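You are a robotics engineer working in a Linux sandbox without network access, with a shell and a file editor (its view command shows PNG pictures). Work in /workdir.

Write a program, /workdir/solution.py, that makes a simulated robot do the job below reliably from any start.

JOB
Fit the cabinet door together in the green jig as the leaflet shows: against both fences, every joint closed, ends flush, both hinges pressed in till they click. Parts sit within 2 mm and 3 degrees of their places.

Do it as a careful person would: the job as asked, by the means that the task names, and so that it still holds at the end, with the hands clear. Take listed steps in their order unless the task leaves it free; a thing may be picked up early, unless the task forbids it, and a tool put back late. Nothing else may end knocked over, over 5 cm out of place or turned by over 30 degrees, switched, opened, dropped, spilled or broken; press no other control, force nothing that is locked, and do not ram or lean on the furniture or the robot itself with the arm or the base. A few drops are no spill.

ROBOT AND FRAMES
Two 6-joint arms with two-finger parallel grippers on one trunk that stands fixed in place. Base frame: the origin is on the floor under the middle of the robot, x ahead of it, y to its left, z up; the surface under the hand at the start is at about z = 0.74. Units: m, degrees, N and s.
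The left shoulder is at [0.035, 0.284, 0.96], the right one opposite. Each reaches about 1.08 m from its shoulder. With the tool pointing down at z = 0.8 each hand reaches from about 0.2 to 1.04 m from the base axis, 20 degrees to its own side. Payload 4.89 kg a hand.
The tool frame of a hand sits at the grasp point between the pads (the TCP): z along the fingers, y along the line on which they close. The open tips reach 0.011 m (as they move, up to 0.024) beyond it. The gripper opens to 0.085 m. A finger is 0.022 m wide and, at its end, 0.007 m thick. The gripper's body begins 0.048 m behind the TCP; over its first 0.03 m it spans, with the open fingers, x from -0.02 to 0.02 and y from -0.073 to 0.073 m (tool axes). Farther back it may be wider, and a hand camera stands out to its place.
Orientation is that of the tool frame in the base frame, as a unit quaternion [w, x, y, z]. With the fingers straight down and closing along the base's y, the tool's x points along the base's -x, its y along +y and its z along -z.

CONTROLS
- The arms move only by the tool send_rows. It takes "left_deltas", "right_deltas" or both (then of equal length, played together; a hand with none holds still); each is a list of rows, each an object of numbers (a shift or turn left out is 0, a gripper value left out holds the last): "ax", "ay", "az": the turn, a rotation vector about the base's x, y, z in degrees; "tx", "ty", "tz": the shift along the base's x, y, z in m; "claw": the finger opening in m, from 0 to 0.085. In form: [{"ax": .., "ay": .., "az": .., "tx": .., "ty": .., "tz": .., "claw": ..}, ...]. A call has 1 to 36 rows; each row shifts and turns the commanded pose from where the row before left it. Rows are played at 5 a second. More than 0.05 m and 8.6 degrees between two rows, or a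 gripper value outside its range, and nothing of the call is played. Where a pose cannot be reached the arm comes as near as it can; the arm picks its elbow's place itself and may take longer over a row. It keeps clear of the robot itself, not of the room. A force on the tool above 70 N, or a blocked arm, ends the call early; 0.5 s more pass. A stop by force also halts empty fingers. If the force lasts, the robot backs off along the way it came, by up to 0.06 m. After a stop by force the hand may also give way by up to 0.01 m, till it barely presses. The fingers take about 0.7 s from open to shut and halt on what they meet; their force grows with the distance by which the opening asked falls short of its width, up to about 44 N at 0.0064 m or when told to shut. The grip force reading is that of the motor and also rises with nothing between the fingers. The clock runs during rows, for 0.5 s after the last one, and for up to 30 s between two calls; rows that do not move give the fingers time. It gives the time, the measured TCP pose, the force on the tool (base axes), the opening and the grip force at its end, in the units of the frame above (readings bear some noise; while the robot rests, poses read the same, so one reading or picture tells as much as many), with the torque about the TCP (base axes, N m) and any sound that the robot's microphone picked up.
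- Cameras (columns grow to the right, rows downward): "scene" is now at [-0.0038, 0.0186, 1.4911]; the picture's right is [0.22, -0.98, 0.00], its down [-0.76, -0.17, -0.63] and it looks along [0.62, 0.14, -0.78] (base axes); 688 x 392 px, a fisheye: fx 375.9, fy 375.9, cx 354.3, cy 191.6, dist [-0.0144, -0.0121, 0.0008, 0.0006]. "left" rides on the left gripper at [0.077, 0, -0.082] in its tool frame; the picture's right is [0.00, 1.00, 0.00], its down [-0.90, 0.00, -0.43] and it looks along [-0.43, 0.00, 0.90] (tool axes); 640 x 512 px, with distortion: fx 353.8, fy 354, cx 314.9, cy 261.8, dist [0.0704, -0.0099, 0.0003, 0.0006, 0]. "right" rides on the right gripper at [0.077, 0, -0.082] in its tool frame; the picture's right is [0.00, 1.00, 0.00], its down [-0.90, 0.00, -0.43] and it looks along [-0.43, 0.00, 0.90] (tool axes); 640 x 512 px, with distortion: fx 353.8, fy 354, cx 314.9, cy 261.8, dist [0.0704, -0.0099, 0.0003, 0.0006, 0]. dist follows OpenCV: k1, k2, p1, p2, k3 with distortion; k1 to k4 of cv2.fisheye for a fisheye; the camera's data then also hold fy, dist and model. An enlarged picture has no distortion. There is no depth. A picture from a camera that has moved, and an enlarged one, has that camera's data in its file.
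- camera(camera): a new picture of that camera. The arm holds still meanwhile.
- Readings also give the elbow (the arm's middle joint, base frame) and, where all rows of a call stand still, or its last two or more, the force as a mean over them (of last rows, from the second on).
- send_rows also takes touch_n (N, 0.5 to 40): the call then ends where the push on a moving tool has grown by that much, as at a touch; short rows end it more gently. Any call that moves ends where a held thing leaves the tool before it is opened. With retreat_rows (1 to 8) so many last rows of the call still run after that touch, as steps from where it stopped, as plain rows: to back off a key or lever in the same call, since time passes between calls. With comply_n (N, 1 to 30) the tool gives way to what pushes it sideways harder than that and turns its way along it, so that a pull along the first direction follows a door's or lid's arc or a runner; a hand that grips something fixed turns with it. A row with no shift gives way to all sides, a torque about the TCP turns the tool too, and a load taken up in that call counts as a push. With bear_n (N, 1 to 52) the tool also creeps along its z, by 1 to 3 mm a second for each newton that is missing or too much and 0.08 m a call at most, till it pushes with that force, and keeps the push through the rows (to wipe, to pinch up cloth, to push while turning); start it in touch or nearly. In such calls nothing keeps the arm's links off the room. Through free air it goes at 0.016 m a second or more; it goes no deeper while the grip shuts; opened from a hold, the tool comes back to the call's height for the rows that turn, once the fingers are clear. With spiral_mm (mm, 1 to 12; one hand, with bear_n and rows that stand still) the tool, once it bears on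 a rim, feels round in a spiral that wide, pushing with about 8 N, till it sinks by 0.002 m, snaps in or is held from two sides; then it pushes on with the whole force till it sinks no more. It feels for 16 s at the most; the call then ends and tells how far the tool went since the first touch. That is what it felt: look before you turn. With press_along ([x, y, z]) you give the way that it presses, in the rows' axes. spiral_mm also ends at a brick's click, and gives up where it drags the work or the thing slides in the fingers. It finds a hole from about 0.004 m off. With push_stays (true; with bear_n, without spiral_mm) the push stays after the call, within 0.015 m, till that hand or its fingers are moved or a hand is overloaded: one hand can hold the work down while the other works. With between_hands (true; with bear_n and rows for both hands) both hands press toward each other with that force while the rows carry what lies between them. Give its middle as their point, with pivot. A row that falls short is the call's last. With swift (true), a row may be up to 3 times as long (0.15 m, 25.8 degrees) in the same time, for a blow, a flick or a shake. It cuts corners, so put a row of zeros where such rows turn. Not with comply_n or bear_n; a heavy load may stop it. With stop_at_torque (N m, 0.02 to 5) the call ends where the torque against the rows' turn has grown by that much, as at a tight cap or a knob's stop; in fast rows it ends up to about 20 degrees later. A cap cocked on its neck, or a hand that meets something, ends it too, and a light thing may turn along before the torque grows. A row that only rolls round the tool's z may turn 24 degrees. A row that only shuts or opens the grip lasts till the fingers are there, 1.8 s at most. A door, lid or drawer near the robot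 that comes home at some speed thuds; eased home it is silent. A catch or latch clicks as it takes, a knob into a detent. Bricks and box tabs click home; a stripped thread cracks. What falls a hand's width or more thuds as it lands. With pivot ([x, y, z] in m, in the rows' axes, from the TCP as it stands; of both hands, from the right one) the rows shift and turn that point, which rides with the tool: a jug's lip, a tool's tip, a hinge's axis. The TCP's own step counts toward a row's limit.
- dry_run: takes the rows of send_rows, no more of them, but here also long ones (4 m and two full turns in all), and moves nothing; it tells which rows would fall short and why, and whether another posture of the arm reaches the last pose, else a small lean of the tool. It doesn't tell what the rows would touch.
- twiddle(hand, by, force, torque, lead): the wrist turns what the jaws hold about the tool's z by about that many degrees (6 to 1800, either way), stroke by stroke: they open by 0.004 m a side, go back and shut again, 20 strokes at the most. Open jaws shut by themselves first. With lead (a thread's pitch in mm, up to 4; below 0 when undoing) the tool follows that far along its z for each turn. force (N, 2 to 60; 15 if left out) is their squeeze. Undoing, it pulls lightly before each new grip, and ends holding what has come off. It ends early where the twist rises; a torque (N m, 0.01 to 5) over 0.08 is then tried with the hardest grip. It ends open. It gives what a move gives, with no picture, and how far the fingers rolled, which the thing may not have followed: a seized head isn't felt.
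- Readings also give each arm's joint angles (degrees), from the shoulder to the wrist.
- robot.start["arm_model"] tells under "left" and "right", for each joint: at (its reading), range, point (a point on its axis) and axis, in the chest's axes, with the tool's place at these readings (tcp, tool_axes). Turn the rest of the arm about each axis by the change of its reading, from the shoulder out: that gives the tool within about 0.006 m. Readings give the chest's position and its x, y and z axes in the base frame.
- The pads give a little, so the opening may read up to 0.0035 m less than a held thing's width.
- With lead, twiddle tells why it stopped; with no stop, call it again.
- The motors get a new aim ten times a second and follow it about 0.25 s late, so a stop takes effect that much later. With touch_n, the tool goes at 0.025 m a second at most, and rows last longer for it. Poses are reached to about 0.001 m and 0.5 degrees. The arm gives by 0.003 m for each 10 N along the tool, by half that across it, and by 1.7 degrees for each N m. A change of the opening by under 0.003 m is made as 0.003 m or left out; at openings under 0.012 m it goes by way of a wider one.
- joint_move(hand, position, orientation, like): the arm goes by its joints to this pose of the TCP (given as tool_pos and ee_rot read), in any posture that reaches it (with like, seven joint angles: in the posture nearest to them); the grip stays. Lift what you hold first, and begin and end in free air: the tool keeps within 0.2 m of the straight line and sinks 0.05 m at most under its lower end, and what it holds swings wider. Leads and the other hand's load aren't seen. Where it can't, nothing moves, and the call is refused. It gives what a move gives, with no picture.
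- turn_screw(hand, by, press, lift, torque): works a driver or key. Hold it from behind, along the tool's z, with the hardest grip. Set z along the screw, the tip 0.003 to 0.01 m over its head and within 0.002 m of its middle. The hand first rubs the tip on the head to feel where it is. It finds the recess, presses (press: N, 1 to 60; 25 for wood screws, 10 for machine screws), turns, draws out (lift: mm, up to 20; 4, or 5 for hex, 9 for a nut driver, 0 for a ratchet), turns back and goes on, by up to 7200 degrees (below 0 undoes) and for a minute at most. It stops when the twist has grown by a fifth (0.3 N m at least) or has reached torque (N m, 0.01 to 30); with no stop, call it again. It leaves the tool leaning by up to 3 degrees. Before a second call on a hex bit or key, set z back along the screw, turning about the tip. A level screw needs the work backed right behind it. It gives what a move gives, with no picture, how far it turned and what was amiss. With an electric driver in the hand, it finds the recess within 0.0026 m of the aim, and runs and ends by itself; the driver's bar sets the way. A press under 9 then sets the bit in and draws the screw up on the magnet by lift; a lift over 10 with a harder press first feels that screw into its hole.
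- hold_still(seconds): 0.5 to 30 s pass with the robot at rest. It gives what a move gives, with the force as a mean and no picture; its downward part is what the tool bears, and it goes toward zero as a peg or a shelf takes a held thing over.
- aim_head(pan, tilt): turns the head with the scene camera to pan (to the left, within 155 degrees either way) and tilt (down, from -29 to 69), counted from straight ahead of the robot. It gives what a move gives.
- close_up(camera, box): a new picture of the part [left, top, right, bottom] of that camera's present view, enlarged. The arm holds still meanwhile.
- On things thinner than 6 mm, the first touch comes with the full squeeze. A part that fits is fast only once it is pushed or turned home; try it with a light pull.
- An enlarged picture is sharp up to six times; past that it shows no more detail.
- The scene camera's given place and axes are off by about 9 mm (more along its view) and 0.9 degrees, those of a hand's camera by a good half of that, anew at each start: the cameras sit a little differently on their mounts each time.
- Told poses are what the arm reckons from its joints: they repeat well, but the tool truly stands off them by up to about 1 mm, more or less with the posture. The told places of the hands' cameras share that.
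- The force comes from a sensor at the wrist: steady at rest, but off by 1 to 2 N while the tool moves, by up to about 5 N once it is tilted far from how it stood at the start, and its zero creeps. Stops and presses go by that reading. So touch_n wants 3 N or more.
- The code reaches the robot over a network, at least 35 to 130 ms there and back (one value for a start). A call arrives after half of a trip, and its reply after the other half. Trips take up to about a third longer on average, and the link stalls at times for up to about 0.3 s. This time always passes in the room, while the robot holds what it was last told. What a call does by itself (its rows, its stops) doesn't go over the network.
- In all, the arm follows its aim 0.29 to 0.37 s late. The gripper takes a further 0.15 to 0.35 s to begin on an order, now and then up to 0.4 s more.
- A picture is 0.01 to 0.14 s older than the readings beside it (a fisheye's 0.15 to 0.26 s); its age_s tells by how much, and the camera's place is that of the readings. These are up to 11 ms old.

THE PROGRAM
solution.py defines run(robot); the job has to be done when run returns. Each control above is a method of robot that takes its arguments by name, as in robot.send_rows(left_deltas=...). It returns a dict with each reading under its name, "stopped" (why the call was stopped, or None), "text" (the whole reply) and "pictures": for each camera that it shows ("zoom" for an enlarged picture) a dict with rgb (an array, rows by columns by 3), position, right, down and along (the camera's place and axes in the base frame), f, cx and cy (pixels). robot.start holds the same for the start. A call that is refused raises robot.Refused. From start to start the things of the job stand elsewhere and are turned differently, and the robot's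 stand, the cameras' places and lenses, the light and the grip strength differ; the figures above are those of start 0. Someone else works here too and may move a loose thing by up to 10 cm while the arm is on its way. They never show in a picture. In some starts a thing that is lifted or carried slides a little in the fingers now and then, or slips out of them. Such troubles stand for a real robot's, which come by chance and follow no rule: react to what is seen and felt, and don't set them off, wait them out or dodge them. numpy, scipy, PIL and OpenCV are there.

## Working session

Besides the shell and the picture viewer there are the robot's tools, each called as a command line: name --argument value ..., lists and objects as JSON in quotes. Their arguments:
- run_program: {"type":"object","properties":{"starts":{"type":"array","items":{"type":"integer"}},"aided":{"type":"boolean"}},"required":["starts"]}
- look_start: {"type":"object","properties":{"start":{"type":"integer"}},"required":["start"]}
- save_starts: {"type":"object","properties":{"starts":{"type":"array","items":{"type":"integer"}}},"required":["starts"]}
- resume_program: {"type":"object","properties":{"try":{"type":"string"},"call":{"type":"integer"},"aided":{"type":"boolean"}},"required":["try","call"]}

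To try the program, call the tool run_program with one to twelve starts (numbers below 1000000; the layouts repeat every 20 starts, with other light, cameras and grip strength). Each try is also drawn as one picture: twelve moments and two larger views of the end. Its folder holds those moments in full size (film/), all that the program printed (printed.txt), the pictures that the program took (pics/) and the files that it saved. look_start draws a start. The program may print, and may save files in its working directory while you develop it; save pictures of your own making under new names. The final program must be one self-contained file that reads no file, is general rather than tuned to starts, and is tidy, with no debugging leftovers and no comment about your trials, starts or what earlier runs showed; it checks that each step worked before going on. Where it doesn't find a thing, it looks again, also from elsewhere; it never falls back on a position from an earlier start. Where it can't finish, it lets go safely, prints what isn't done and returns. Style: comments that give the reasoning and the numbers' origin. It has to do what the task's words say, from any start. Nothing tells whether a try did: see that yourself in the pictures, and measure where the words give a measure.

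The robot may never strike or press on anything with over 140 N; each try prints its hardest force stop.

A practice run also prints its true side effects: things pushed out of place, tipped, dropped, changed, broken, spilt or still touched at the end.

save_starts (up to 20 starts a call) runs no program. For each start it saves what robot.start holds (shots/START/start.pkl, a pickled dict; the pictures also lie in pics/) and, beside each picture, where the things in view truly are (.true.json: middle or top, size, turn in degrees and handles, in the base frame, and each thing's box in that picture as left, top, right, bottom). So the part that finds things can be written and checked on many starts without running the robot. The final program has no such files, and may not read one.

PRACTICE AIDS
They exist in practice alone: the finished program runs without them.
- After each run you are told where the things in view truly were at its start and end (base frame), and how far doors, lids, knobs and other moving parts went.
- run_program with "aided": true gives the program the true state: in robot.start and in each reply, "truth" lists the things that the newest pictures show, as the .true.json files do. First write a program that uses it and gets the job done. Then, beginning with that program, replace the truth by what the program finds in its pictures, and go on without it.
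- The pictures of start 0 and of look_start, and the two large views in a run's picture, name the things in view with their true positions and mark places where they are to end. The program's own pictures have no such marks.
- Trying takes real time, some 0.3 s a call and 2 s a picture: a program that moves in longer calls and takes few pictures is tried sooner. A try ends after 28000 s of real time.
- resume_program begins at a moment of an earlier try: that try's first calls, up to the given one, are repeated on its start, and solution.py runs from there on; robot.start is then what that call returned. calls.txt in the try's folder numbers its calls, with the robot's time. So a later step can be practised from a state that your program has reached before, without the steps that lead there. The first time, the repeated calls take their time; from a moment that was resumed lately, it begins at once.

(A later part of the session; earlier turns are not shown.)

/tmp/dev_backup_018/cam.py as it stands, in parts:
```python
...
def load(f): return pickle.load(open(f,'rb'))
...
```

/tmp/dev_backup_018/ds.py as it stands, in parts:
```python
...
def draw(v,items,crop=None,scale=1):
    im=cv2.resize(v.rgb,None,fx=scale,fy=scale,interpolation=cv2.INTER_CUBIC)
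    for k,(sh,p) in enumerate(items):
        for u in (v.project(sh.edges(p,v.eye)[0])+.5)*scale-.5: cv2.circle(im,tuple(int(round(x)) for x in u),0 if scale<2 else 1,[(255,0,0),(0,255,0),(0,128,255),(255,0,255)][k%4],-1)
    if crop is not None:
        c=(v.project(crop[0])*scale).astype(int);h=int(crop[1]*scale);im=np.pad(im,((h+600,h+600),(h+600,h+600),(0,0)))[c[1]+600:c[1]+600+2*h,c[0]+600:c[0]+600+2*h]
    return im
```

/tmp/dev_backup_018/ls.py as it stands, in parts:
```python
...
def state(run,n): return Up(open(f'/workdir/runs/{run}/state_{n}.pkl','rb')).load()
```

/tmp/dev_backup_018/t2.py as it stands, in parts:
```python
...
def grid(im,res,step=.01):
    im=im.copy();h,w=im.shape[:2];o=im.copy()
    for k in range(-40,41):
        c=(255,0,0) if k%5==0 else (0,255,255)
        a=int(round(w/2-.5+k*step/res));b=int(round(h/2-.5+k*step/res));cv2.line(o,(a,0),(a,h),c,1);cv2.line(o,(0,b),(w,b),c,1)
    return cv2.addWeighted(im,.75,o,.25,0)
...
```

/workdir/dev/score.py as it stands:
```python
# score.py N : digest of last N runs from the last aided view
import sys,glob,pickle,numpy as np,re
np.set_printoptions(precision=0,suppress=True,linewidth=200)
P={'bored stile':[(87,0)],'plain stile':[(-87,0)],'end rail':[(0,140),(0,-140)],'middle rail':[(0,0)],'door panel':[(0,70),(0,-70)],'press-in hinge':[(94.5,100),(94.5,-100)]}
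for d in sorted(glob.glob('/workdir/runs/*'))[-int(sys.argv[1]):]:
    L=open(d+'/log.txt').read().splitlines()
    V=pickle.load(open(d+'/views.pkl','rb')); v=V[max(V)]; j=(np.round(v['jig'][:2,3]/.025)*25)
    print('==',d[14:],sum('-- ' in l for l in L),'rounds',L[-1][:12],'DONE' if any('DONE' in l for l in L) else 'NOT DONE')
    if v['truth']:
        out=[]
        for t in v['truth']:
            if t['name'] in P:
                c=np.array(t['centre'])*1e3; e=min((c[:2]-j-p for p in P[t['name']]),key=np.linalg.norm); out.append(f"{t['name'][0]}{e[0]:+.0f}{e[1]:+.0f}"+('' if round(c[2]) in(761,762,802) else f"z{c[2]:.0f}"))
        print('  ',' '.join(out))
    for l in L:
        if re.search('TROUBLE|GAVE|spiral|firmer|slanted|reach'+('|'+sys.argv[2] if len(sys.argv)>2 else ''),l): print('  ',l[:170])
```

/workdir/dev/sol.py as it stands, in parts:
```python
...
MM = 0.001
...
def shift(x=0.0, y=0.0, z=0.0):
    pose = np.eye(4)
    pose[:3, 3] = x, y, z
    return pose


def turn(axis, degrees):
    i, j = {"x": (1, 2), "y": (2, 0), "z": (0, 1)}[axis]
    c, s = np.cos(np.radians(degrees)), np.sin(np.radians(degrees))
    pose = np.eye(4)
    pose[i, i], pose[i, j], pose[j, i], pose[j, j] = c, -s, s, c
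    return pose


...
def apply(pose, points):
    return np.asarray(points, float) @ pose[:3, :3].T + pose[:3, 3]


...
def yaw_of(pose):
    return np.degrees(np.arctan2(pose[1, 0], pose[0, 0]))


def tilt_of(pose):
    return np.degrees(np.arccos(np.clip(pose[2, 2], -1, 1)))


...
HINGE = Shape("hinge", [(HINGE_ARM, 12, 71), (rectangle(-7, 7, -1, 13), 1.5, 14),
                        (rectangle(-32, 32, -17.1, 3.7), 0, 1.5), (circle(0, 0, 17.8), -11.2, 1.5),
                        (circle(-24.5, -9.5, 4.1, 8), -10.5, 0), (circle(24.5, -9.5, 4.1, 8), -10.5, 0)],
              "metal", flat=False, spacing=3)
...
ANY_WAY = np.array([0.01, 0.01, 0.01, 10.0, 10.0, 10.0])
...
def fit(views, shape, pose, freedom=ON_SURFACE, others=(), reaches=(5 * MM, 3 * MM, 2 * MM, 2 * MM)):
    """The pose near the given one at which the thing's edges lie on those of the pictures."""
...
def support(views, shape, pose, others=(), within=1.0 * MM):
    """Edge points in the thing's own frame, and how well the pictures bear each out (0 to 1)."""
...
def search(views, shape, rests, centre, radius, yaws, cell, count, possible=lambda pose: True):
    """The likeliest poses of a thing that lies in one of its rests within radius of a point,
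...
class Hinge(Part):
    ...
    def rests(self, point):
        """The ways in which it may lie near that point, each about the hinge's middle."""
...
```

run_program --starts '[7,8,12,15,16,18]'

```text
start 7: the program ran to its end; ended at 957 s after 549 calls; force stops 0; side effects: none; picture: runs/024_start7/film.png
truly, at the start (base frame, m): bored stile middle [0.714, 0.293, 0.749], turned -1.0 degrees; plain stile middle [0.824, 0.396, 0.749], turned 7.0 degrees; end rail middle [0.622, -0.307, 0.749], turned -89.0 degrees; middle rail middle [0.613, -0.224, 0.749], turned -75.0 degrees; end rail middle [0.705, -0.465, 0.749], turned -92.0 degrees; door panel middle [0.796, -0.279, 0.801], turned 0.0 degrees; door panel middle [0.861, -0.255, 0.801], turned 0.0 degrees; press-in hinge middle [0.78, 0.638, 0.749], turned -150.0 degrees; press-in hinge middle [0.883, 0.569, 0.749], turned 45.0 degrees; panel holder middle [0.829, -0.267, 0.757], turned -69.0 degrees
truly, at the end (base frame, m): bored stile middle [0.812, 0.05, 0.761], turned -90.0 degrees; plain stile middle [0.638, 0.048, 0.761], turned -90.0 degrees; end rail middle [0.725, 0.19, 0.761], turned -90.0 degrees; middle rail middle [0.725, 0.05, 0.761], turned -90.0 degrees; end rail middle [0.725, -0.091, 0.761], turned 90.0 degrees; door panel middle [0.725, 0.119, 0.761], turned -91.0 degrees; door panel middle [0.725, -0.02, 0.761], turned -90.0 degrees; press-in hinge middle [0.819, 0.15, 0.802], turned -90.0 degrees; press-in hinge middle [0.819, -0.05, 0.802], turned -90.0 degrees; hinge holder middle [0.769, 0.525, 0.751], turned -10.0 degrees; panel holder middle [0.828, -0.267, 0.757], turned -69.0 degrees

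start 8: the program ran to its end; ended at 890 s after 465 calls; force stops 0; side effects: none; picture: runs/024_start8/film.png
truly, at the start (base frame, m): bored stile middle [0.84, 0.359, 0.749], turned 175.0 degrees; plain stile middle [0.818, 0.451, 0.749], turned 2.0 degrees; end rail middle [0.676, -0.3, 0.749], turned 3.0 degrees; middle rail middle [0.753, -0.149, 0.749], turned -92.0 degrees; end rail middle [0.909, -0.347, 0.749], turned 88.0 degrees; door panel middle [0.919, -0.233, 0.801], turned -90.0 degrees; door panel middle [0.975, -0.191, 0.801], turned -90.0 degrees; press-in hinge middle [0.679, 0.582, 0.759], turned 26.0 degrees; press-in hinge middle [0.895, 0.648, 0.749], turned 137.0 degrees; hinge holder middle [0.788, 0.535, 0.751], turned -3.0 degrees
truly, at the end (base frame, m): 
first panel: a part slipped out of the fingers
plain stile: the plain stile is no longer where it was
second hinge: a part slipped out of the fingers

start 12: the program ran to its end; ended at 750 s after 422 calls; force stops 0; side effects: none; picture: runs/024_start12/film.png
truly, at the start (base frame, m): bored stile middle [0.754, 0.305, 0.749], turned -173.0 degrees; plain stile middle [0.73, 0.401, 0.749], turned 0.0 degrees; end rail middle [0.635, -0.269, 0.749], turned 115.0 degrees; middle rail middle [0.64, -0.171, 0.749], turned 89.0 degrees; end rail middle [0.72, -0.483, 0.749], turned 29.0 degrees; door panel middle [0.783, -0.23, 0.801], turned 0.0 degrees; door panel middle [0.852, -0.244, 0.801], turned 0.0 degrees; press-in hinge middle [0.675, 0.555, 0.749], turned 77.0 degrees; press-in hinge middle [0.783, 0.561, 0.749], turned -9.0 degrees; hinge holder middle [0.72, 0.48, 0.751], turned 0.0 degrees; panel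 holder middle [0.818, -0.237, 0.757], turned -102.0 degrees
truly, at the end (base frame, m): bored stile middle [0.812, 0.049, 0.761], turned -90.0 degrees; plain stile middle [0.638, 0.05, 0.761], turned -90.0 degrees; end rail middle [0.725, 0.19, 0.761], turned -90.0 degrees; middle rail middle [0.725, 0.05, 0.761], turned 90.0 degrees; end rail middle [0.725, -0.09, 0.761], turned 90.0 degrees; door panel middle [0.725, 0.119, 0.761], turned -90.0 degrees; door panel middle [0.726, -0.02, 0.761], turned -89.0 degrees; press-in hinge middle [0.819, 0.149, 0.802], turned -90.0 degrees; press-in hinge middle [0.819, -0.051, 0.802], turned -90.0 degrees; hinge holder middle [0.72, 0.48, 0.751], turned 0.0 degrees; panel holder middle [0.817, -0.237, 0.757], turned -102.0 degrees
first end rail: the first end rail is no longer where it was

start 15: the program ran to its end; ended at 2011 s after 1101 calls; force stops 0; side effects: none; picture: runs/024_start15/film.png
truly, at the start (base frame, m): bored stile middle [0.649, 0.285, 0.749], turned -2.0 degrees; plain stile middle [0.646, 0.392, 0.749], turned 5.0 degrees; end rail middle [0.568, -0.275, 0.749], turned -81.0 degrees; middle rail middle [0.571, -0.187, 0.749], turned -94.0 degrees; end rail middle [0.606, -0.422, 0.749], turned 160.0 degrees; door panel middle [0.728, -0.276, 0.801], turned 0.0 degrees; door panel middle [0.796, -0.26, 0.801], turned 0.0 degrees; press-in hinge middle [0.593, 0.516, 0.759], turned 7.0 degrees; press-in hinge middle [0.72, 0.555, 0.749], turned -73.0 degrees; panel holder middle [0.762, -0.268, 0.757], turned -77.0 degrees; hinge holder middle [0.67, 0.48, 0.751], turned 0.0 degrees
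truly, at the end (base frame, m): bored stile middle [0.762, 0.05, 0.761], turned -90.0 degrees; plain stile middle [0.588, 0.05, 0.761], turned -90.0 degrees; end rail middle [0.675, 0.19, 0.761], turned -90.0 degrees; middle rail middle [0.675, 0.05, 0.761], turned -90.0 degrees; end rail middle [0.675, -0.09, 0.761], turned 90.0 degrees; door panel middle [0.674, 0.12, 0.761], turned -90.0 degrees; door panel middle [0.676, -0.021, 0.761], turned -90.0 degrees; press-in hinge middle [0.593, 0.516, 0.759], turned 7.0 degrees; press-in hinge middle [0.769, -0.05, 0.802], turned -90.0 degrees; hinge holder middle [0.67, 0.48, 0.751], turned 0.0 degrees; panel holder middle [0.763, -0.268, 0.757], turned -77.0 degrees
second end rail: a part slipped out of the fingers
first hinge: a part slipped out of the fingers
second hinge: the second hinge lies where the left hand cannot take it
second hinge: the second hinge is no longer where it was
second hinge: the second hinge is no longer where it was
second hinge: the second hinge is no longer where it was
second hinge: the second hinge is no longer where it was
second hinge: the second hinge is no longer where it was
second hinge: the second hinge is no longer where it was
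second hinge: the second hinge is no longer where it was
second hinge: the second hinge is no longer where it was
second hinge: the second hinge is no longer where it was
second hinge: the second hinge lies where the left hand cannot take it
second hinge: the second hinge is no longer where it was
second hinge: the second hinge is no longer where it was
second hinge: the second hinge lies where the left hand cannot take it
second hinge: the second hinge lies where the left hand cannot take it
second hinge: the second hinge is no longer where it was
second hinge: the second hinge lies where the left hand cannot take it
second hinge: the second hinge is no longer where it was
second hinge: the second hinge lies where the left hand cannot take it
second hinge: the second hinge is no longer where it was
the second hinge could not be fitted

start 16: the program ran to its end; ended at 925 s after 518 calls; force stops 0; side effects: none; picture: runs/024_start16/film.png
truly, at the start (base frame, m): bored stile middle [0.753, 0.311, 0.749], turned -9.0 degrees; plain stile middle [0.701, 0.415, 0.749], turned 1.0 degrees; end rail middle [0.603, -0.213, 0.749], turned -112.0 degrees; middle rail middle [0.867, -0.406, 0.749], turned 109.0 degrees; end rail middle [0.619, -0.412, 0.749], turned -117.0 degrees; door panel middle [0.768, -0.228, 0.801], turned 0.0 degrees; door panel middle [0.833, -0.254, 0.801], turned 0.0 degrees; press-in hinge middle [0.823, 0.589, 0.749], turned -110.0 degrees; press-in hinge middle [0.953, 0.497, 0.749], turned 9.0 degrees; hinge holder middle [0.817, 0.508, 0.751], turned 3.0 degrees; panel holder middle [0.801, -0.241, 0.757], turned -112.0 degrees; leaflet middle [1.048, 0.114, 0.873], turned -91.0 degrees
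truly, at the end (base frame, m): bored stile middle [0.812, 0.05, 0.761], turned -90.0 degrees; plain stile middle [0.638, 0.05, 0.761], turned -90.0 degrees; end rail middle [0.725, 0.19, 0.761], turned -90.0 degrees; middle rail middle [0.725, 0.05, 0.761], turned 90.0 degrees; end rail middle [0.725, -0.09, 0.761], turned 90.0 degrees; door panel middle [0.725, 0.119, 0.761], turned -90.0 degrees; door panel middle [0.726, -0.02, 0.761], turned -90.0 degrees; press-in hinge middle [0.819, -0.05, 0.802], turned -90.0 degrees; press-in hinge middle [0.819, 0.15, 0.802], turned -90.0 degrees; panel holder middle [0.801, -0.241, 0.757], turned -112.0 degrees; hinge holder middle [0.817, 0.508, 0.751], turned 3.0 degrees
middle rail: the middle rail is no longer where it was

start 18: the program ran to its end; ended at 773 s after 433 calls; force stops 0; side effects: none; picture: runs/024_start18/film.png
truly, at the start (base frame, m): bored stile middle [0.656, 0.199, 0.749], turned -180.0 degrees; plain stile middle [0.723, 0.284, 0.749], turned 2.0 degrees; end rail middle [0.623, -0.432, 0.749], turned 73.0 degrees; middle rail middle [0.671, -0.323, 0.749], turned -88.0 degrees; end rail middle [0.564, -0.562, 0.749], turned -2.0 degrees; door panel middle [0.822, -0.343, 0.801], turned 0.0 degrees; door panel middle [0.892, -0.35, 0.801], turned 0.0 degrees; press-in hinge middle [0.62, 0.463, 0.749], turned 3.0 degrees; press-in hinge middle [0.857, 0.424, 0.749], turned -146.0 degrees; panel holder middle [0.857, -0.346, 0.757], turned -96.0 degrees
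truly, at the end (base frame, m):
```

```bash
cd /workdir/dev; python3 score.py 6 'sank|pressed|fallen|pinch' | grep -v 'second hinge is no\|second hinge lies'; grep -n 'second hinge' -A0 ../runs/024_start15/log.txt | head -3;  awk '/-- second hinge/{c++} c>=1 && c<=4' ../runs/024_start15/log.txt | cut -c1-220
```

```text
== 024_start12 39 rounds [421 747s] - DONE
   [71 122s] TROUBLE the first end rail is no longer where it was
   [356 626s]   sank 9.5 rim 3.0 [  0.16   0.4  -12.49   0.34   0.02   0.23]
   [363 637s]   pressed [ 1.25 -0.57 -1.17] [-1.8  3.6 26.6] snap
   [400 716s]   sank 9.9 rim 1.2 [  0.     0.15 -11.11  -0.12  -0.11   0.  ]
   [406 727s]   pressed [ 0.32 -0.31  0.13] [-5.8  3.2 24.4] snap
== 024_start15 50 rounds [1098 2004s] NOT DONE
   [202 367s] TROUBLE a part slipped out of the fingers
   [213 382s]   slanted 0.76 at [ 597.6  -206.45  750.37] yaw 25.1 tilt 0.0
   [305 541s] TROUBLE a part slipped out of the fingers
   [348 624s]   sank 8.4 rim 1.9 [ -0.18  -0.69 -10.29   0.23   0.23   0.15]
   [354 635s]   pressed [-0.03  0.37  0.13] [-5.7  5.3 24. ] snap
   [1098 2004s] GAVE UP the second hinge could not be fitted
== 024_start16 46 rounds [517 921s] - DONE
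   [178 310s] TROUBLE the middle rail is no longer where it was
   [436 770s]   sank 10.1 rim 1.0 [ -0.16   0.03 -11.15  -0.16   0.24   0.01]
   [442 779s]   pressed [-0.1  -0.33 -0.57] [-6.2  1.2 21.5] snap
   [496 890s]   sank 9.5 rim 2.3 [  0.1   -0.32 -11.8    0.23  -0.12  -0.03]
   [502 900s]   pressed [-0.   -0.74 -0.07] [-5.8  2.2 25.4] snap
== 024_start18 40 rounds [432 770s] - DONE
   [348 618s]   sank 9.3 rim 2.1 [  0.1   -0.04 -11.44   0.04   0.13   0.03]
   [354 628s]   pressed [ 0.14 -0.23 -0.07] [-5.1  2.8 23.4] snap
   [408 731s]   sank 9.4 rim 1.9 [ -0.16  -0.15 -11.26   0.46  -0.35  -0.11]
   [415 742s]   pressed [ 0.37 -0.45 -0.17] [-8.2  2.9 36.4] snap
== 024_start7 48 rounds [548 953s] - DONE
   [455 789s]   sank 9.6 rim 3.7 [  0.25  -0.08 -13.28  -0.02   0.02  -0.14]
   [461 799s]   pressed [-0.4   0.1  -0.17] [-5.6  3.4 21.6] snap
   [512 899s]   sank 9.6 rim 3.3 [  0.26   0.31 -12.87  -0.23  -0.12  -0.08]
   [519 911s]   pressed [-0.22 -0.4  -0.07] [-7.8  3.1 31.3] snap
== 024_start8 41 rounds [464 887s] - DONE
   [111 212s] TROUBLE a part slipped out of the fingers
   [114 216s]   fallen rough 0.71 [ 0.92 -0.23  0.8 ]
   [118 222s]   fallen 0.64
   [280 535s] TROUBLE the plain stile is no longer where it was
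   [362 692s]   sank 9.6 rim 3.2 [  0.28   0.03 -12.8    0.02   0.18  -0.26]
   [369 704s]   pressed [ 0.04 -0.55 -0.07] [-5.7  2.4 29.8] snap
   [401 768s] TROUBLE a part slipped out of the fingers
   [440 846s]   sank 9.8 rim 2.4 [ -0.39   0.52 -12.2    0.01  -0.04  -0.29]
   [447 857s]   pressed [ 0.83 -0.15  0.03] [-4.4  1.  29.5] snap
201:[356 638s] -- second hinge
--
207:[373 667s] second hinge at [408.39 238.77 761.83] yaw -1.9 tilt 108.9
[356 638s] -- second hinge
[359 644s]   holder 0.9 glints [0.59 0.51 0.75]
[363 650s]   inspect [0.43 0.44 0.4  0.38 0.38] [90, 106, 108, 109, 110]
[365 654s]   holder 0.86 glints [0.59 0.51 0.75 0.46 0.19 0.75 0.46 0.25 0.75 0.59 0.22 0.75 0.78 0.2  0.75]
[369 659s]   inspect [0.43 0.43 0.4  0.38 0.37] [91, 107, 109, 110, 108]
[373 667s]   inspect [0.55 0.57 0.54 0.51 0.51] [109, 109, 0, 1, 0]
[373 667s] second hinge at [408.39 238.77 761.83] yaw -1.9 tilt 108.9
[373 667s] TROUBLE the second hinge lies where the left hand cannot take it
[373 667s] -- second hinge
[378 678s]   inspect [0.23 0.22 0.22 0.21 0.19] [109, 109, 110, 109, 109]
[381 685s]   holder 0.46 glints [0.31 0.14 0.75 0.32 0.22 0.75 0.52 0.1  0.75 0.66 0.26 0.75 0.62 0.1  0.75 0.6  0.37 0.75 0.25 0.09 0.75 0.25 0.22 0.75]
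[385 691s]   inspect [0.48 0.44 0.43 0.44 0.46] [1, 0, 1, 1, 1]
[389 697s]   inspect [0.4  0.4  0.39 0.39 0.39] [0, 0, 1, 90, 0]
[393 705s]   inspect [0.39 0.42 0.42 0.38 0.44] [89, 89, 89, 89, 86]
[395 711s]   holder 0.92 glints [0.59 0.51 0.75]
[399 717s]   inspect [0.42 0.38 0.4  0.38 0.38] [90, 108, 108, 109, 110]
[401 721s]   holder 0.86 glints [0.59 0.52 0.75 0.46 0.19 0.75 0.46 0.25 0.75 0.59 0.22 0.75 0.77 0.2  0.75]
[405 726s]   inspect [0.43 0.46 0.4  0.42 0.35] [91, 112, 108, 108, 106]
[409 734s]   inspect [0.55 0.55 0.55 0.56 0.54] [109, 1, 109, 1, 109]
[409 734s] second hinge at [418.37 222.72 793.93] yaw 89.9 tilt 0.9
[411 740s]   last look 0.23
[411 740s] TROUBLE the second hinge is no longer where it was
[411 740s] -- second hinge
[418 757s]   inspect [0.47 0.45 0.44 0.41 0.47] [2, 1, 1, 1, 2]
[420 759s]   holder 0.65 glints [0.3  0.13 0.75 0.31 0.21 0.75 0.52 0.1  0.75 0.64 0.09 0.75 0.24 0.08 0.75 0.24 0.21 0.75 0.6  0.34 0.75 0.6  0.22 0.75]
[424 765s]   inspect [0.48 0.45 0.44 0.42 0.35] [0, 0, 1, 1, 92]
[428 772s]   inspect [0.32 0.41 0.41 0.4  0.4 ] [92, 1, 0, 1, 1]
[432 779s]   inspect [0.39 0.35 0.4  0.41 0.36] [88, 90, 88, 88, 90]
[434 785s]   holder 0.9 glints [0.59 0.51 0.75]
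[438 791s]   inspect [0.44 0.45 0.43 0.39 0.38] [89, 106, 111, 109, 90]
[440 795s]   holder 0.86 glints [0.59 0.51 0.75 0.46 0.19 0.75 0.46 0.25 0.75 0.59 0.22 0.75 0.77 0.2  0.75]
[444 800s]   inspect [0.44 0.43 0.41 0.37 0.37] [90, 108, 111, 90, 108]
[448 808s]   inspect [0.56 0.55 0.56 0.54 0.53] [1, 1, 109, 109, 0]
[448 808s] second hinge at [418.32 225.45 794.41] yaw 89.7 tilt 1.3
[448 808s]   plan 0 1 0 105
[450 815s]   last look 0.2
[450 815s] TROUBLE the second hinge is no longer where it was
[450 815s] -- second hinge
[457 826s]   inspect [0.41 0.4  0.4  0.33 0.32] [2, 2, 1, 1, 2]
[459 829s]   holder 0.65 glints [0.3  0.13 0.75 0.31 0.21 0.75 0.52 0.1  0.75 0.24 0.08 0.75 0.6  0.34 0.75 0.24 0.21 0.75 0.6  0.22 0.75 0.2  0.16 0.75]
[463 835s]   inspect [0.37 0.38 0.39 0.37 0.39] [90, 0, 1, 90, 90]
[467 841s]   inspect [0.41 0.37 0.39 0.38 0.39] [0, 90, 0, 1, 90]
[471 848s]   inspect [0.34 0.37 0.37 0.34 0.37] [91, 89, 88, 90, 88]
[473 855s]   holder 0.89 glints [0.59 0.51 0.75]
[477 860s]   inspect [0.41 0.39 0.39 0.39 0.39] [90, 109, 108, 110, 91]
[479 864s]   holder 0.86 glints [0.59 0.52 0.75 0.46 0.19 0.75 0.46 0.25 0.75 0.59 0.22 0.75 0.77 0.2  0.75]
[483 870s]   inspect [0.43 0.44 0.38 0.37 0.37] [92, 107, 110, 90, 109]
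[487 877s]   inspect [0.52 0.54 0.52 0.52 0.5 ] [109, 1, 0, 1, 109]
[487 877s] second hinge at [423.01 235.94 781.65] yaw 90.1 tilt 1.5
[487 877s]   plan 0 1 0 105
[489 884s]   last look 0.26
[489 884s] TROUBLE the second hinge is no longer where it was
```

```bash
cd /workdir; head -3 runs/024_start7/log.txt; grep -n 'miss\|sideways\|ahead\|dragged' runs/024_start7/log.txt | cut -c1-170
```

```text
[26 48s] left [724.44  49.29 751.97] 0.7 [-2.69  2.24  3.08]
[26 48s] right [724.15  49.56 751.97] 0.17 [ 1.07  0.51 11.73]
[26 48s] -- bored stile
9:[31 56s] bored stile left miss [-97.82 242.48 -12.  ] 88.69 at [713.61 292.82 749.47] yaw -0.6 tilt 0.0
18:[47 86s] bored stile left miss [-12.62 -12.35   0.  ] 0.07 at [798.81  38.   761.47] yaw -89.2 tilt 0.0
20:[54 98s]   sideways -0.0 [-0.8 -8.2  2.4]
21:[55 100s]   ahead -0.7 -1.3 [-1.3 -2.2  1.1]
24:[60 107s] bored stile left miss [ 0.38 -0.34  0.  ] -0.06 at [811.81  50.01 761.47] yaw -89.4 tilt 0.0
33:[70 123s] first end rail right miss [-102.58 -497.06  -12.  ] 1.01 at [ 621.15 -307.5   749.47] yaw 1.2 tilt 0.0
42:[85 154s] first end rail left miss [-28.52 -13.03  -0.  ] 0.19 at [694.21 176.25 761.47] yaw 0.9 tilt 0.0
44:[91 164s]   sideways -1.2 [ 0.  -7.7  2.7]
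45:[92 166s]   ahead -2.3 -0.9 [-8.9 -6.6  1.8]
48:[98 175s] first end rail left miss [1.85 0.08 0.  ] -0.0 at [724.58 189.36 761.47] yaw 0.7 tilt 0.0
50:[106 186s]   sideways -0.8 [-2.2 -4.4  4.2]
51:[107 187s]   ahead -2.9 -0.9 [-10.4  -4.4   5.5]
54:[113 195s] first end rail left miss [ 1.86 -0.02  0.  ] -0.0 at [724.59 189.25 761.47] yaw 0.7 tilt 0.0
56:[120 206s]   sideways -0.5 [-2.9 -7.1  4.9]
57:[121 207s]   ahead -4.0 -1.0 [-6.3 -7.2  5.5]
60:[127 215s] first end rail left miss [1.88 0.12 0.  ] -0.01 at [724.61 189.4  761.47] yaw 0.7 tilt 0.0
62:[133 224s]   sideways -1.0 [ 0.9 -4.5  2.5]
63:[134 225s]   ahead -4.6 -1.1 [-4.7 -5.   4.7]
66:[140 233s] first end rail left miss [ 1.69 -0.13  0.  ] 0.0 at [724.43 189.15 761.47] yaw 0.7 tilt 0.0
68:[148 245s]   sideways -0.5 [-2.3 -3.7  3.6]
69:[149 246s]   ahead -4.0 -0.9 [-8.3 -3.4  4.6]
72:[155 254s] first end rail left miss [1.64 0.29 0.  ] 0.04 at [724.38 189.56 761.47] yaw 0.7 tilt 0.0
75:[161 264s] first panel right miss [  68.4  -400.05   42.6 ] -53.75 at [ 795.15 -279.42  800.97] yaw -69.1 tilt 90.0
83:[177 300s] first panel right miss [-13.66  -9.8   -0.  ] -1.18 at [710.28 109.75 761.37] yaw -1.0 tilt 0.0
84:[182 310s]   dragged [ 0.57 -0.2  -0.04] [-1.4 -0.6  3.2]
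87:[186 316s] first panel right miss [ 0.43 -0.7   0.  ] -1.04 at [724.37 118.86 761.37] yaw -0.9 tilt 0.0
94:[190 322s] middle rail right miss [-111.75 -273.66  -12.  ] 15.29 at [ 612.4  -224.1   749.47] yaw 15.5 tilt 0.0
103:[203 346s] middle rail right miss [-86.12 -13.57  -0.  ] 0.37 at [638.03  35.99 761.47] yaw 0.5 tilt 0.0
105:[209 356s]   sideways -0.1 [ 0.3 -2.1  2.2]
106:[210 361s]   ahead -0.4 -0.6 [-15.3  -1.    2.4]
109:[216 370s] middle rail right miss [ 0.45 -0.2  -0.  ] -0.0 at [724.6   49.36 761.47] yaw 0.2 tilt 0.0
112:[220 375s] second panel right miss [ 138.84 -232.98   42.6 ] -53.75 at [ 860.4  -254.49  800.97] yaw -69.1 tilt 90.0
120:[236 409s] second panel right miss [ -9.77 -13.84   0.  ] 0.34 at [714.59 -34.28 761.37] yaw 0.5 tilt 0.0
121:[243 423s]   dragged [0.24 0.54 0.16] [-2.1 -0.4  3.9]
124:[247 429s] second panel right miss [-0.11  0.41 -0.  ] -0.23 at [724.25 -20.03 761.37] yaw -0.1 tilt 0.0
130:[251 435s] second end rail right miss [ -19.97 -374.62  -12.  ] 177.71 at [ 704.6  -465.06  749.47] yaw -2.1 tilt 0.0
139:[265 464s] second end rail right miss [-86.29 -14.37  -0.  ] 0.09 at [ 638.28 -104.81  761.47] yaw -179.7 tilt 0.0
141:[272 475s]   sideways 0.6 [-0.2 -1.7  2.2]
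142:[273 480s]   ahead -0.9 -0.1 [-0.6 -0.2  0.3]
145:[278 488s] second end rail right miss [ 0.11 -0.65 -0.  ] -0.0 at [724.68 -91.09 761.47] yaw -179.8 tilt 0.0
148:[281 497s] bored stile left miss [ 0.15 -1.04  0.  ] -0.05 at [811.59  49.3  761.47] yaw -89.4 tilt 0.0
151:[283 499s] first end rail left miss [ 1.84 -0.07  0.  ] -0.05 at [724.57 189.2  761.47] yaw 0.6 tilt 0.0
153:[291 512s]   sideways -0.8 [ 0.7 -6.4  3.3]
154:[292 513s]   ahead -2.4 -0.8 [-10.6  -4.9   5.2]
157:[298 521s] first end rail left miss [ 1.92  0.04 -0.  ] -0.01 at [724.66 189.32 761.47] yaw 0.7 tilt 0.0
159:[306 533s]   sideways -0.7 [ 0.  -4.7  2.6]
160:[307 534s]   ahead -3.7 -0.6 [-5.4 -4.6  4.8]
163:[313 542s] first end rail left miss [ 1.64  0.26 -0.  ] 0.02 at [724.37 189.54 761.47] yaw 0.7 tilt 0.0
165:[321 554s]   sideways -0.7 [-0.5 -5.   3.9]
166:[322 555s]   ahead -4.4 -0.9 [-5.1 -7.   5. ]
169:[328 563s] first end rail left miss [ 1.55  0.08 -0.  ] 0.12 at [724.29 189.36 761.47] yaw 0.8 tilt 0.0
172:[330 565s] first panel left miss [ 0.43 -0.    0.  ] -0.58 at [724.02 119.28 761.37] yaw 0.1 tilt 0.0
175:[332 567s] middle rail left miss [ 0.01 -0.34  0.  ] -0.05 at [724.45  48.95 761.47] yaw 0.6 tilt 0.0
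178:[334 568s] second panel left miss [-0.89  0.   -0.  ] -0.16 at [724.4  -20.71 761.37] yaw 0.5 tilt 0.0
185:[342 582s] plain stile left miss [186.18 347.82 -12.  ] 96.75 at [823.63 396.05 749.47] yaw -172.6 tilt 0.0
194:[356 611s] plain stile left miss [-24.29 -12.52   0.  ] 0.66 at [613.15  35.71 761.47] yaw 91.4 tilt 0.0
196:[364 624s]   sideways -2.3 [-1.4 -3.6  2.4]
197:[365 626s]   ahead -1.4 -2.4 [-13.2  -1.    3.5]
200:[371 635s] plain stile left miss [-0.13  1.5   0.  ] -0.06 at [637.31  49.73 761.47] yaw 90.6 tilt 0.0
202:[379 647s]   sideways -2.1 [-2.4 -2.6  3.4]
203:[380 648s]   ahead -1.6 -2.1 [-14.8  -2.3   4.9]
206:[386 656s] plain stile left miss [-0.24  1.78  0.  ] -0.03 at [637.2   50.   761.47] yaw 90.7 tilt 0.0
208:[394 668s]   sideways -2.9 [-0.5  2.1  2.4]
209:[395 669s]   ahead -1.4 -2.3 [-15.5   1.4   5.6]
212:[401 678s] plain stile left miss [-0.27 -0.1   0.  ] -0.01 at [637.17  48.13 761.47] yaw 90.7 tilt 0.0
266:[524 920s] bored stile left miss [ 0.2  -1.23  0.  ] -0.06 at [811.63  49.11 761.47] yaw -89.4 tilt 0.0
268:[532 932s]   sideways 0.6 [ 0.1 -7.3 -0.5]
269:[533 933s]   ahead -0.2 0.5 [-1.5  0.1 -0.5]
272:[538 940s] bored stile left miss [ 0.22 -1.    0.  ] -0.07 at [811.65  49.35 761.47] yaw -89.4 tilt 0.0
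275:[540 943s] first end rail left miss [ 0.   -0.17 -0.  ] -0.09 at [722.73 189.11 761.47] yaw 0.6 tilt 0.0
278:[542 945s] middle rail left miss [ 0.   -0.43  0.  ] -0.05 at [724.44  48.86 761.47] yaw 0.6 tilt 0.0
281:[544 947s] second end rail left miss [ 0.   -1.02  0.  ] -0.02 at [726.14 -91.72 761.47] yaw -179.3 tilt 0.0
284:[546 950s] plain stile left miss [-0.06 -0.45  0.  ] -0.01 at [637.38  47.78 761.47] yaw 90.7 tilt 0.0
```

```bash
cd /workdir/dev; cat lv.py ls.py mont.py ed.py; ls ../runs/024_start15/v3[5-7]*.png; python3 mont.py ../runs/024_start15/v{359,361,363,365,371,373}.png
```

```text
import pickle,cv2,numpy as np,sol
from sol import *
sol.LOG=lambda *a: print(*a)
np.set_printoptions(precision=2,suppress=True,linewidth=170)
def load(run,n):
    V=pickle.load(open(f'/workdir/runs/{run}/views.pkl','rb'))[n]
    v=View.__new__(View); v.__dict__.update(V['view']); v.rgb=cv2.imread(f'/workdir/runs/{run}/v{n:03d}.png')[...,::-1].copy(); v.slopes={}; v.clear=v._mask_fingers(V['opening']); v.info=V
    return v
class Fake:
    def __init__(s,start=0): s.start=pickle.load(open(f'/workdir/shots/{start}/start.pkl','rb'))
def bench(start=0,jig=None):
    b=Bench(Fake(start)); b.left.jig=b.right.jig=jig; return b
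def draw(v,items,scale=1):
    im=cv2.resize(v.rgb,None,fx=scale,fy=scale)[...,::-1].copy()
    for k,(shape,pose) in enumerate(items):
        for p in v.project(v.outline(shape,pose)[0]): cv2.circle(im,tuple(int(x) for x in (p+.5)*scale),1,[(0,255,0),(0,0,255),(255,0,0),(0,255,255)][k%4],-1)
    return im
def hinge_truth(v,near):
    t=min((t for t in v.info['truth'] if t['name']=='press-in hinge'),key=lambda t:norm(np.array(t['centre'])-near))
    return shift(*t['centre'])@turn('z',t['yaw'])@turn('x',t['tilt'])@shift(0,-.0015,-.03)
def grid(ims,cols,w=520):
    ims=[cv2.resize(i,(w,w*4//5),interpolation=cv2.INTER_AREA) for i in ims]; ims+=[ims[0]*0]*(-len(ims)%cols)
    cv2.imwrite('/tmp/a.png',np.vstack([np.hstack(ims[i:i+cols]) for i in range(0,len(ims),cols)]))
sol.TRUE=lambda *a: ''
import pickle,sol,lv
from lv import *
class Up(pickle.Unpickler):
    def persistent_load(s,p): return None if p=='robot' else getattr(sol,p)
def state(run,n): return Up(open(f'/workdir/runs/{run}/state_{n}.pkl','rb')).load()
import sys,pickle,numpy as np
from PIL import Image,ImageDraw
def load(f):
    return Image.fromarray(pickle.load(open(f,'rb'))['rgb']) if f.endswith('.pkl') else Image.open(f).convert('RGB')
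def mont(ims,cols,w,out='/tmp/a.png',names=None):
    ims=[Image.fromarray(i) if isinstance(i,np.ndarray) else i for i in ims]
    ims=[i.resize((w,int(i.height*w/i.width)),Image.LANCZOS) for i in ims]
    h=max(i.height for i in ims); rows=-(-len(ims)//cols)
    W=Image.new('RGB',(w*cols,h*rows))
    for k,i in enumerate(ims):
        if names: ImageDraw.Draw(i).text((3,3),names[k],fill=(255,255,0))
        W.paste(i,((k%cols)*w,(k//cols)*h))
    W.save(out)
if __name__=='__main__':
    fs=sys.argv[3:]
    mont([load(f) for f in fs],int(sys.argv[1]),int(sys.argv[2]),names=[f.split('/')[-1] for f in fs])
def sub(f,*pairs):
    s=open(f).read()
    for a,b in zip(pairs[::2],pairs[1::2]):
        assert s.count(a)==1,(f,s.count(a),a)
        s=s.replace(a,b)
    open(f,'w').write(s)
def between(f,a,b,new):
    s=open(f).read(); assert s.count(a)==1,(f,s.count(a),a); i=s.index(a); j=len(s) if b is None else s.index(b,i+1)
    open(f,'w').write(s[:i]+new+s[j:])
../runs/024_start15/v359.png
../runs/024_start15/v361.png
../runs/024_start15/v363.png
../runs/024_start15/v365.png
../runs/024_start15/v367.png
../runs/024_start15/v369.png
../runs/024_start15/v371.png
../runs/024_start15/v373.png
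../runs/024_start15/v376.png
../runs/024_start15/v378.pngTraceback (most recent call last):
  File "/workdir/dev/mont.py", line 16, in <module>
    mont([load(f) for f in fs],int(sys.argv[1]),int(sys.argv[2]),names=[f.split('/')[-1] for f in fs])
                               ~~~^^^^^^^^^^^^^
ValueError: invalid literal for int() with base 10: '../runs/024_start15/v359.png'
```

View /tmp/a.png

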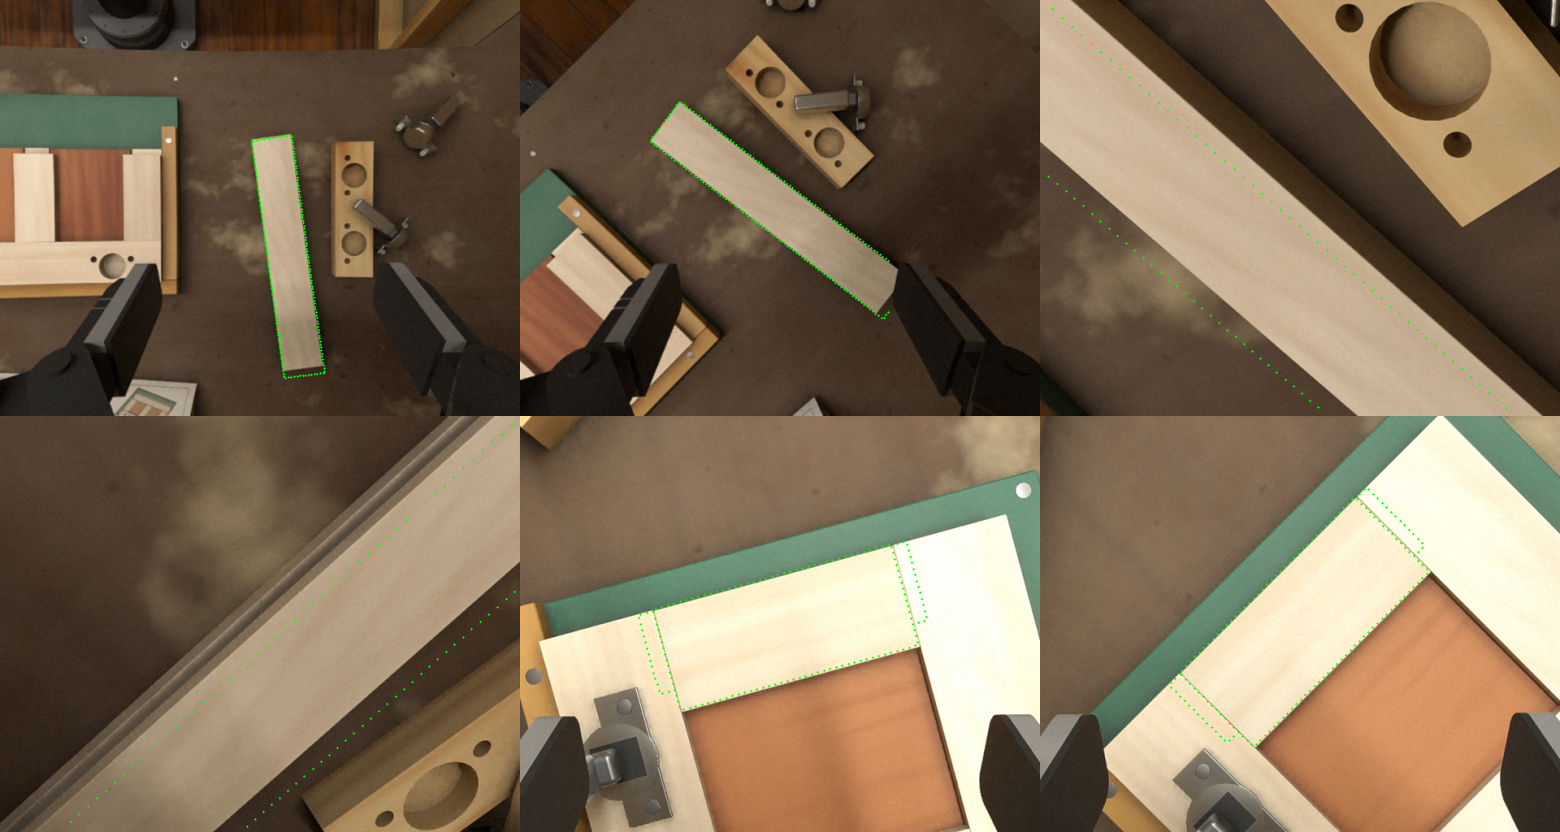

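```bash
cd /workdir/dev; python3 mont.py 3 520 ../runs/024_start15/v{359,361,363,365,371,373}.png
```

```text
(no output)
```

View /tmp/a.png

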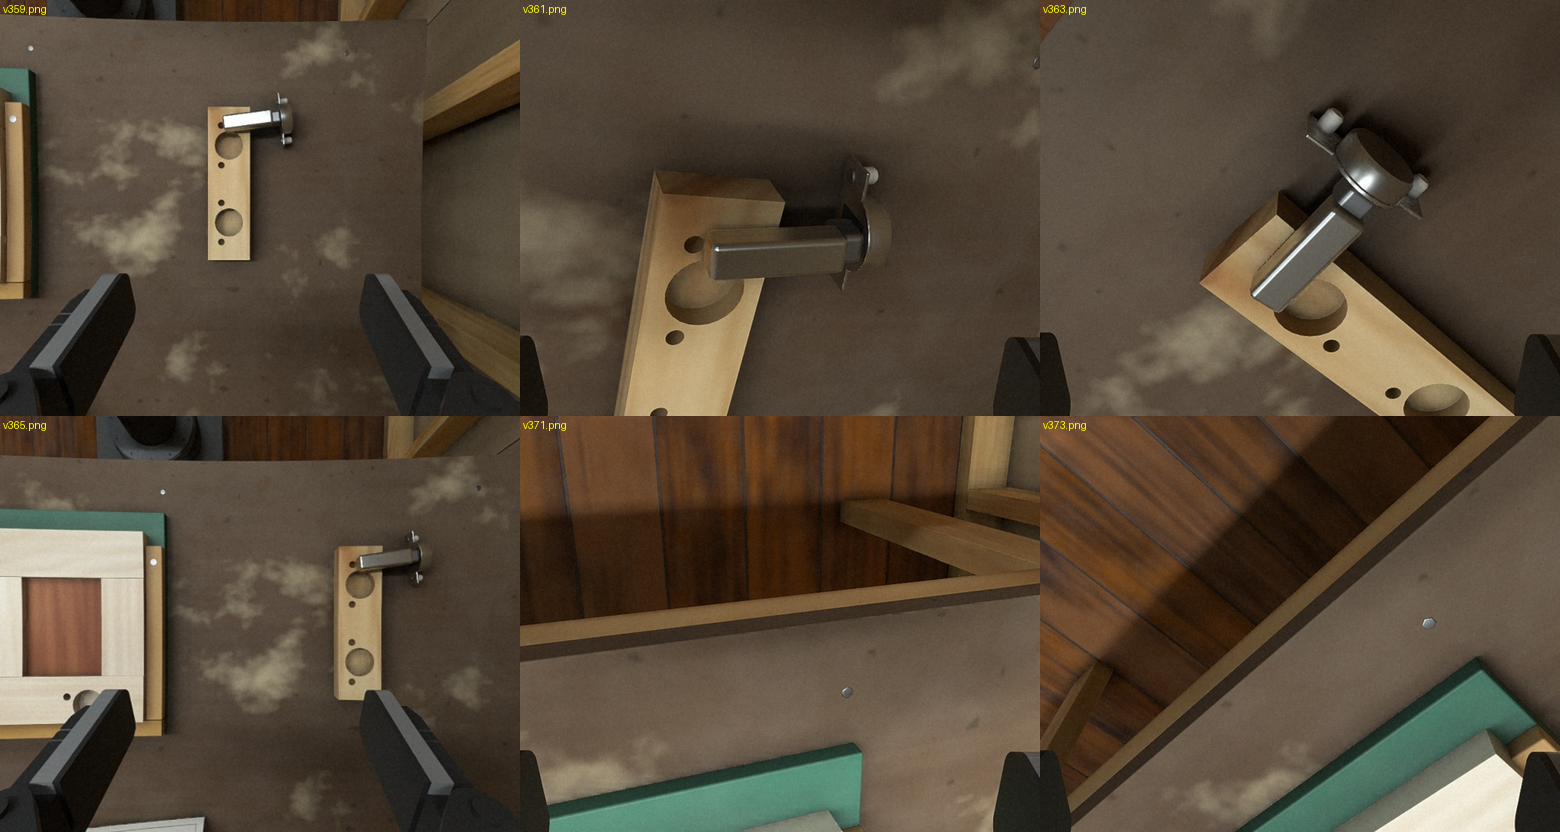

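```bash
cd /workdir/dev; cat > q.py <<'E'
from ls import *
run='024_start15'
b,steps=state(run,356); h=steps[0]
vs=[load(run,361),load(run,363)]
point=np.array([.59,.51,.752])
poses = search(vs, HINGE, h.rests(point), point, 0.05, range(0, 360, 6), 2 * MM, 30)
print([(round(tilt_of(p)),round(yaw_of(p))) for p in poses])
poses = [fit(vs, HINGE, pose, reaches=(3 * MM, 2 * MM)) for pose in poses]
poses.sort(key=lambda pose: -support(vs, HINGE, pose)[1].mean())
poses = [fit(vs, HINGE, pose, ANY_WAY * 0.3, reaches=(3 * MM, 2 * MM, 2 * MM, MM)) for pose in poses[:5]]
for p in poses: print(apply(p,[0,.0015,.03])*1e3,yaw_of(p),tilt_of(p),[support([v],HINGE,p)[1].mean().round(2) for v in vs])
T=shift(.593,.516,.759)@turn('z',7)@turn('x',91)@shift(0,-.0015,-.03)
p=fit(vs, HINGE, T, ANY_WAY * 0.3, reaches=(3 * MM, 2 * MM, 2 * MM, MM))
print(apply(p,[0,.0015,.03])*1e3,yaw_of(p),tilt_of(p),[support([v],HINGE,p)[1].mean().round(2) for v in vs])
grid([draw(v,[(HINGE,q)]) for q in (poses[0],p) for v in vs],2,700)
E
python3 q.py
```

```text
[(110, 24), (108, 96), (90, -162), (110, 78), (92, 90), (108, 114), (108, -96), (90, -96), (108, -72), (92, 84), (108, 6), (92, 66), (90, -102), (90, -174), (90, 6), (92, 0), (90, -72), (90, -162), (92, 78), (108, -72), (92, 6), (90, 0), (90, -84), (0, -84), (92, -168), (90, 6), (110, 0), (90, 174), (110, 84), (92, 84)]
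[594.36 515.35 759.75] 6.60528684250432 92.77387111206092 [np.float64(0.69), np.float64(0.83)]
[596.9  524.74 751.18] 23.03326664797397 108.25535854001926 [np.float64(0.39), np.float64(0.41)]
[576.36 512.79 762.21] 93.77554224866611 106.70803112560708 [np.float64(0.38), np.float64(0.42)]
[588.29 517.02 762.11] 109.5935606512208 110.25588026509952 [np.float64(0.42), np.float64(0.36)]
[584.71 504.35 759.24] -0.29371963039225824 91.69471462116222 [np.float64(0.37), np.float64(0.39)]
[594.32 515.54 759.73] 6.2579037885363515 91.59893525645985 [np.float64(0.66), np.float64(0.82)]
```

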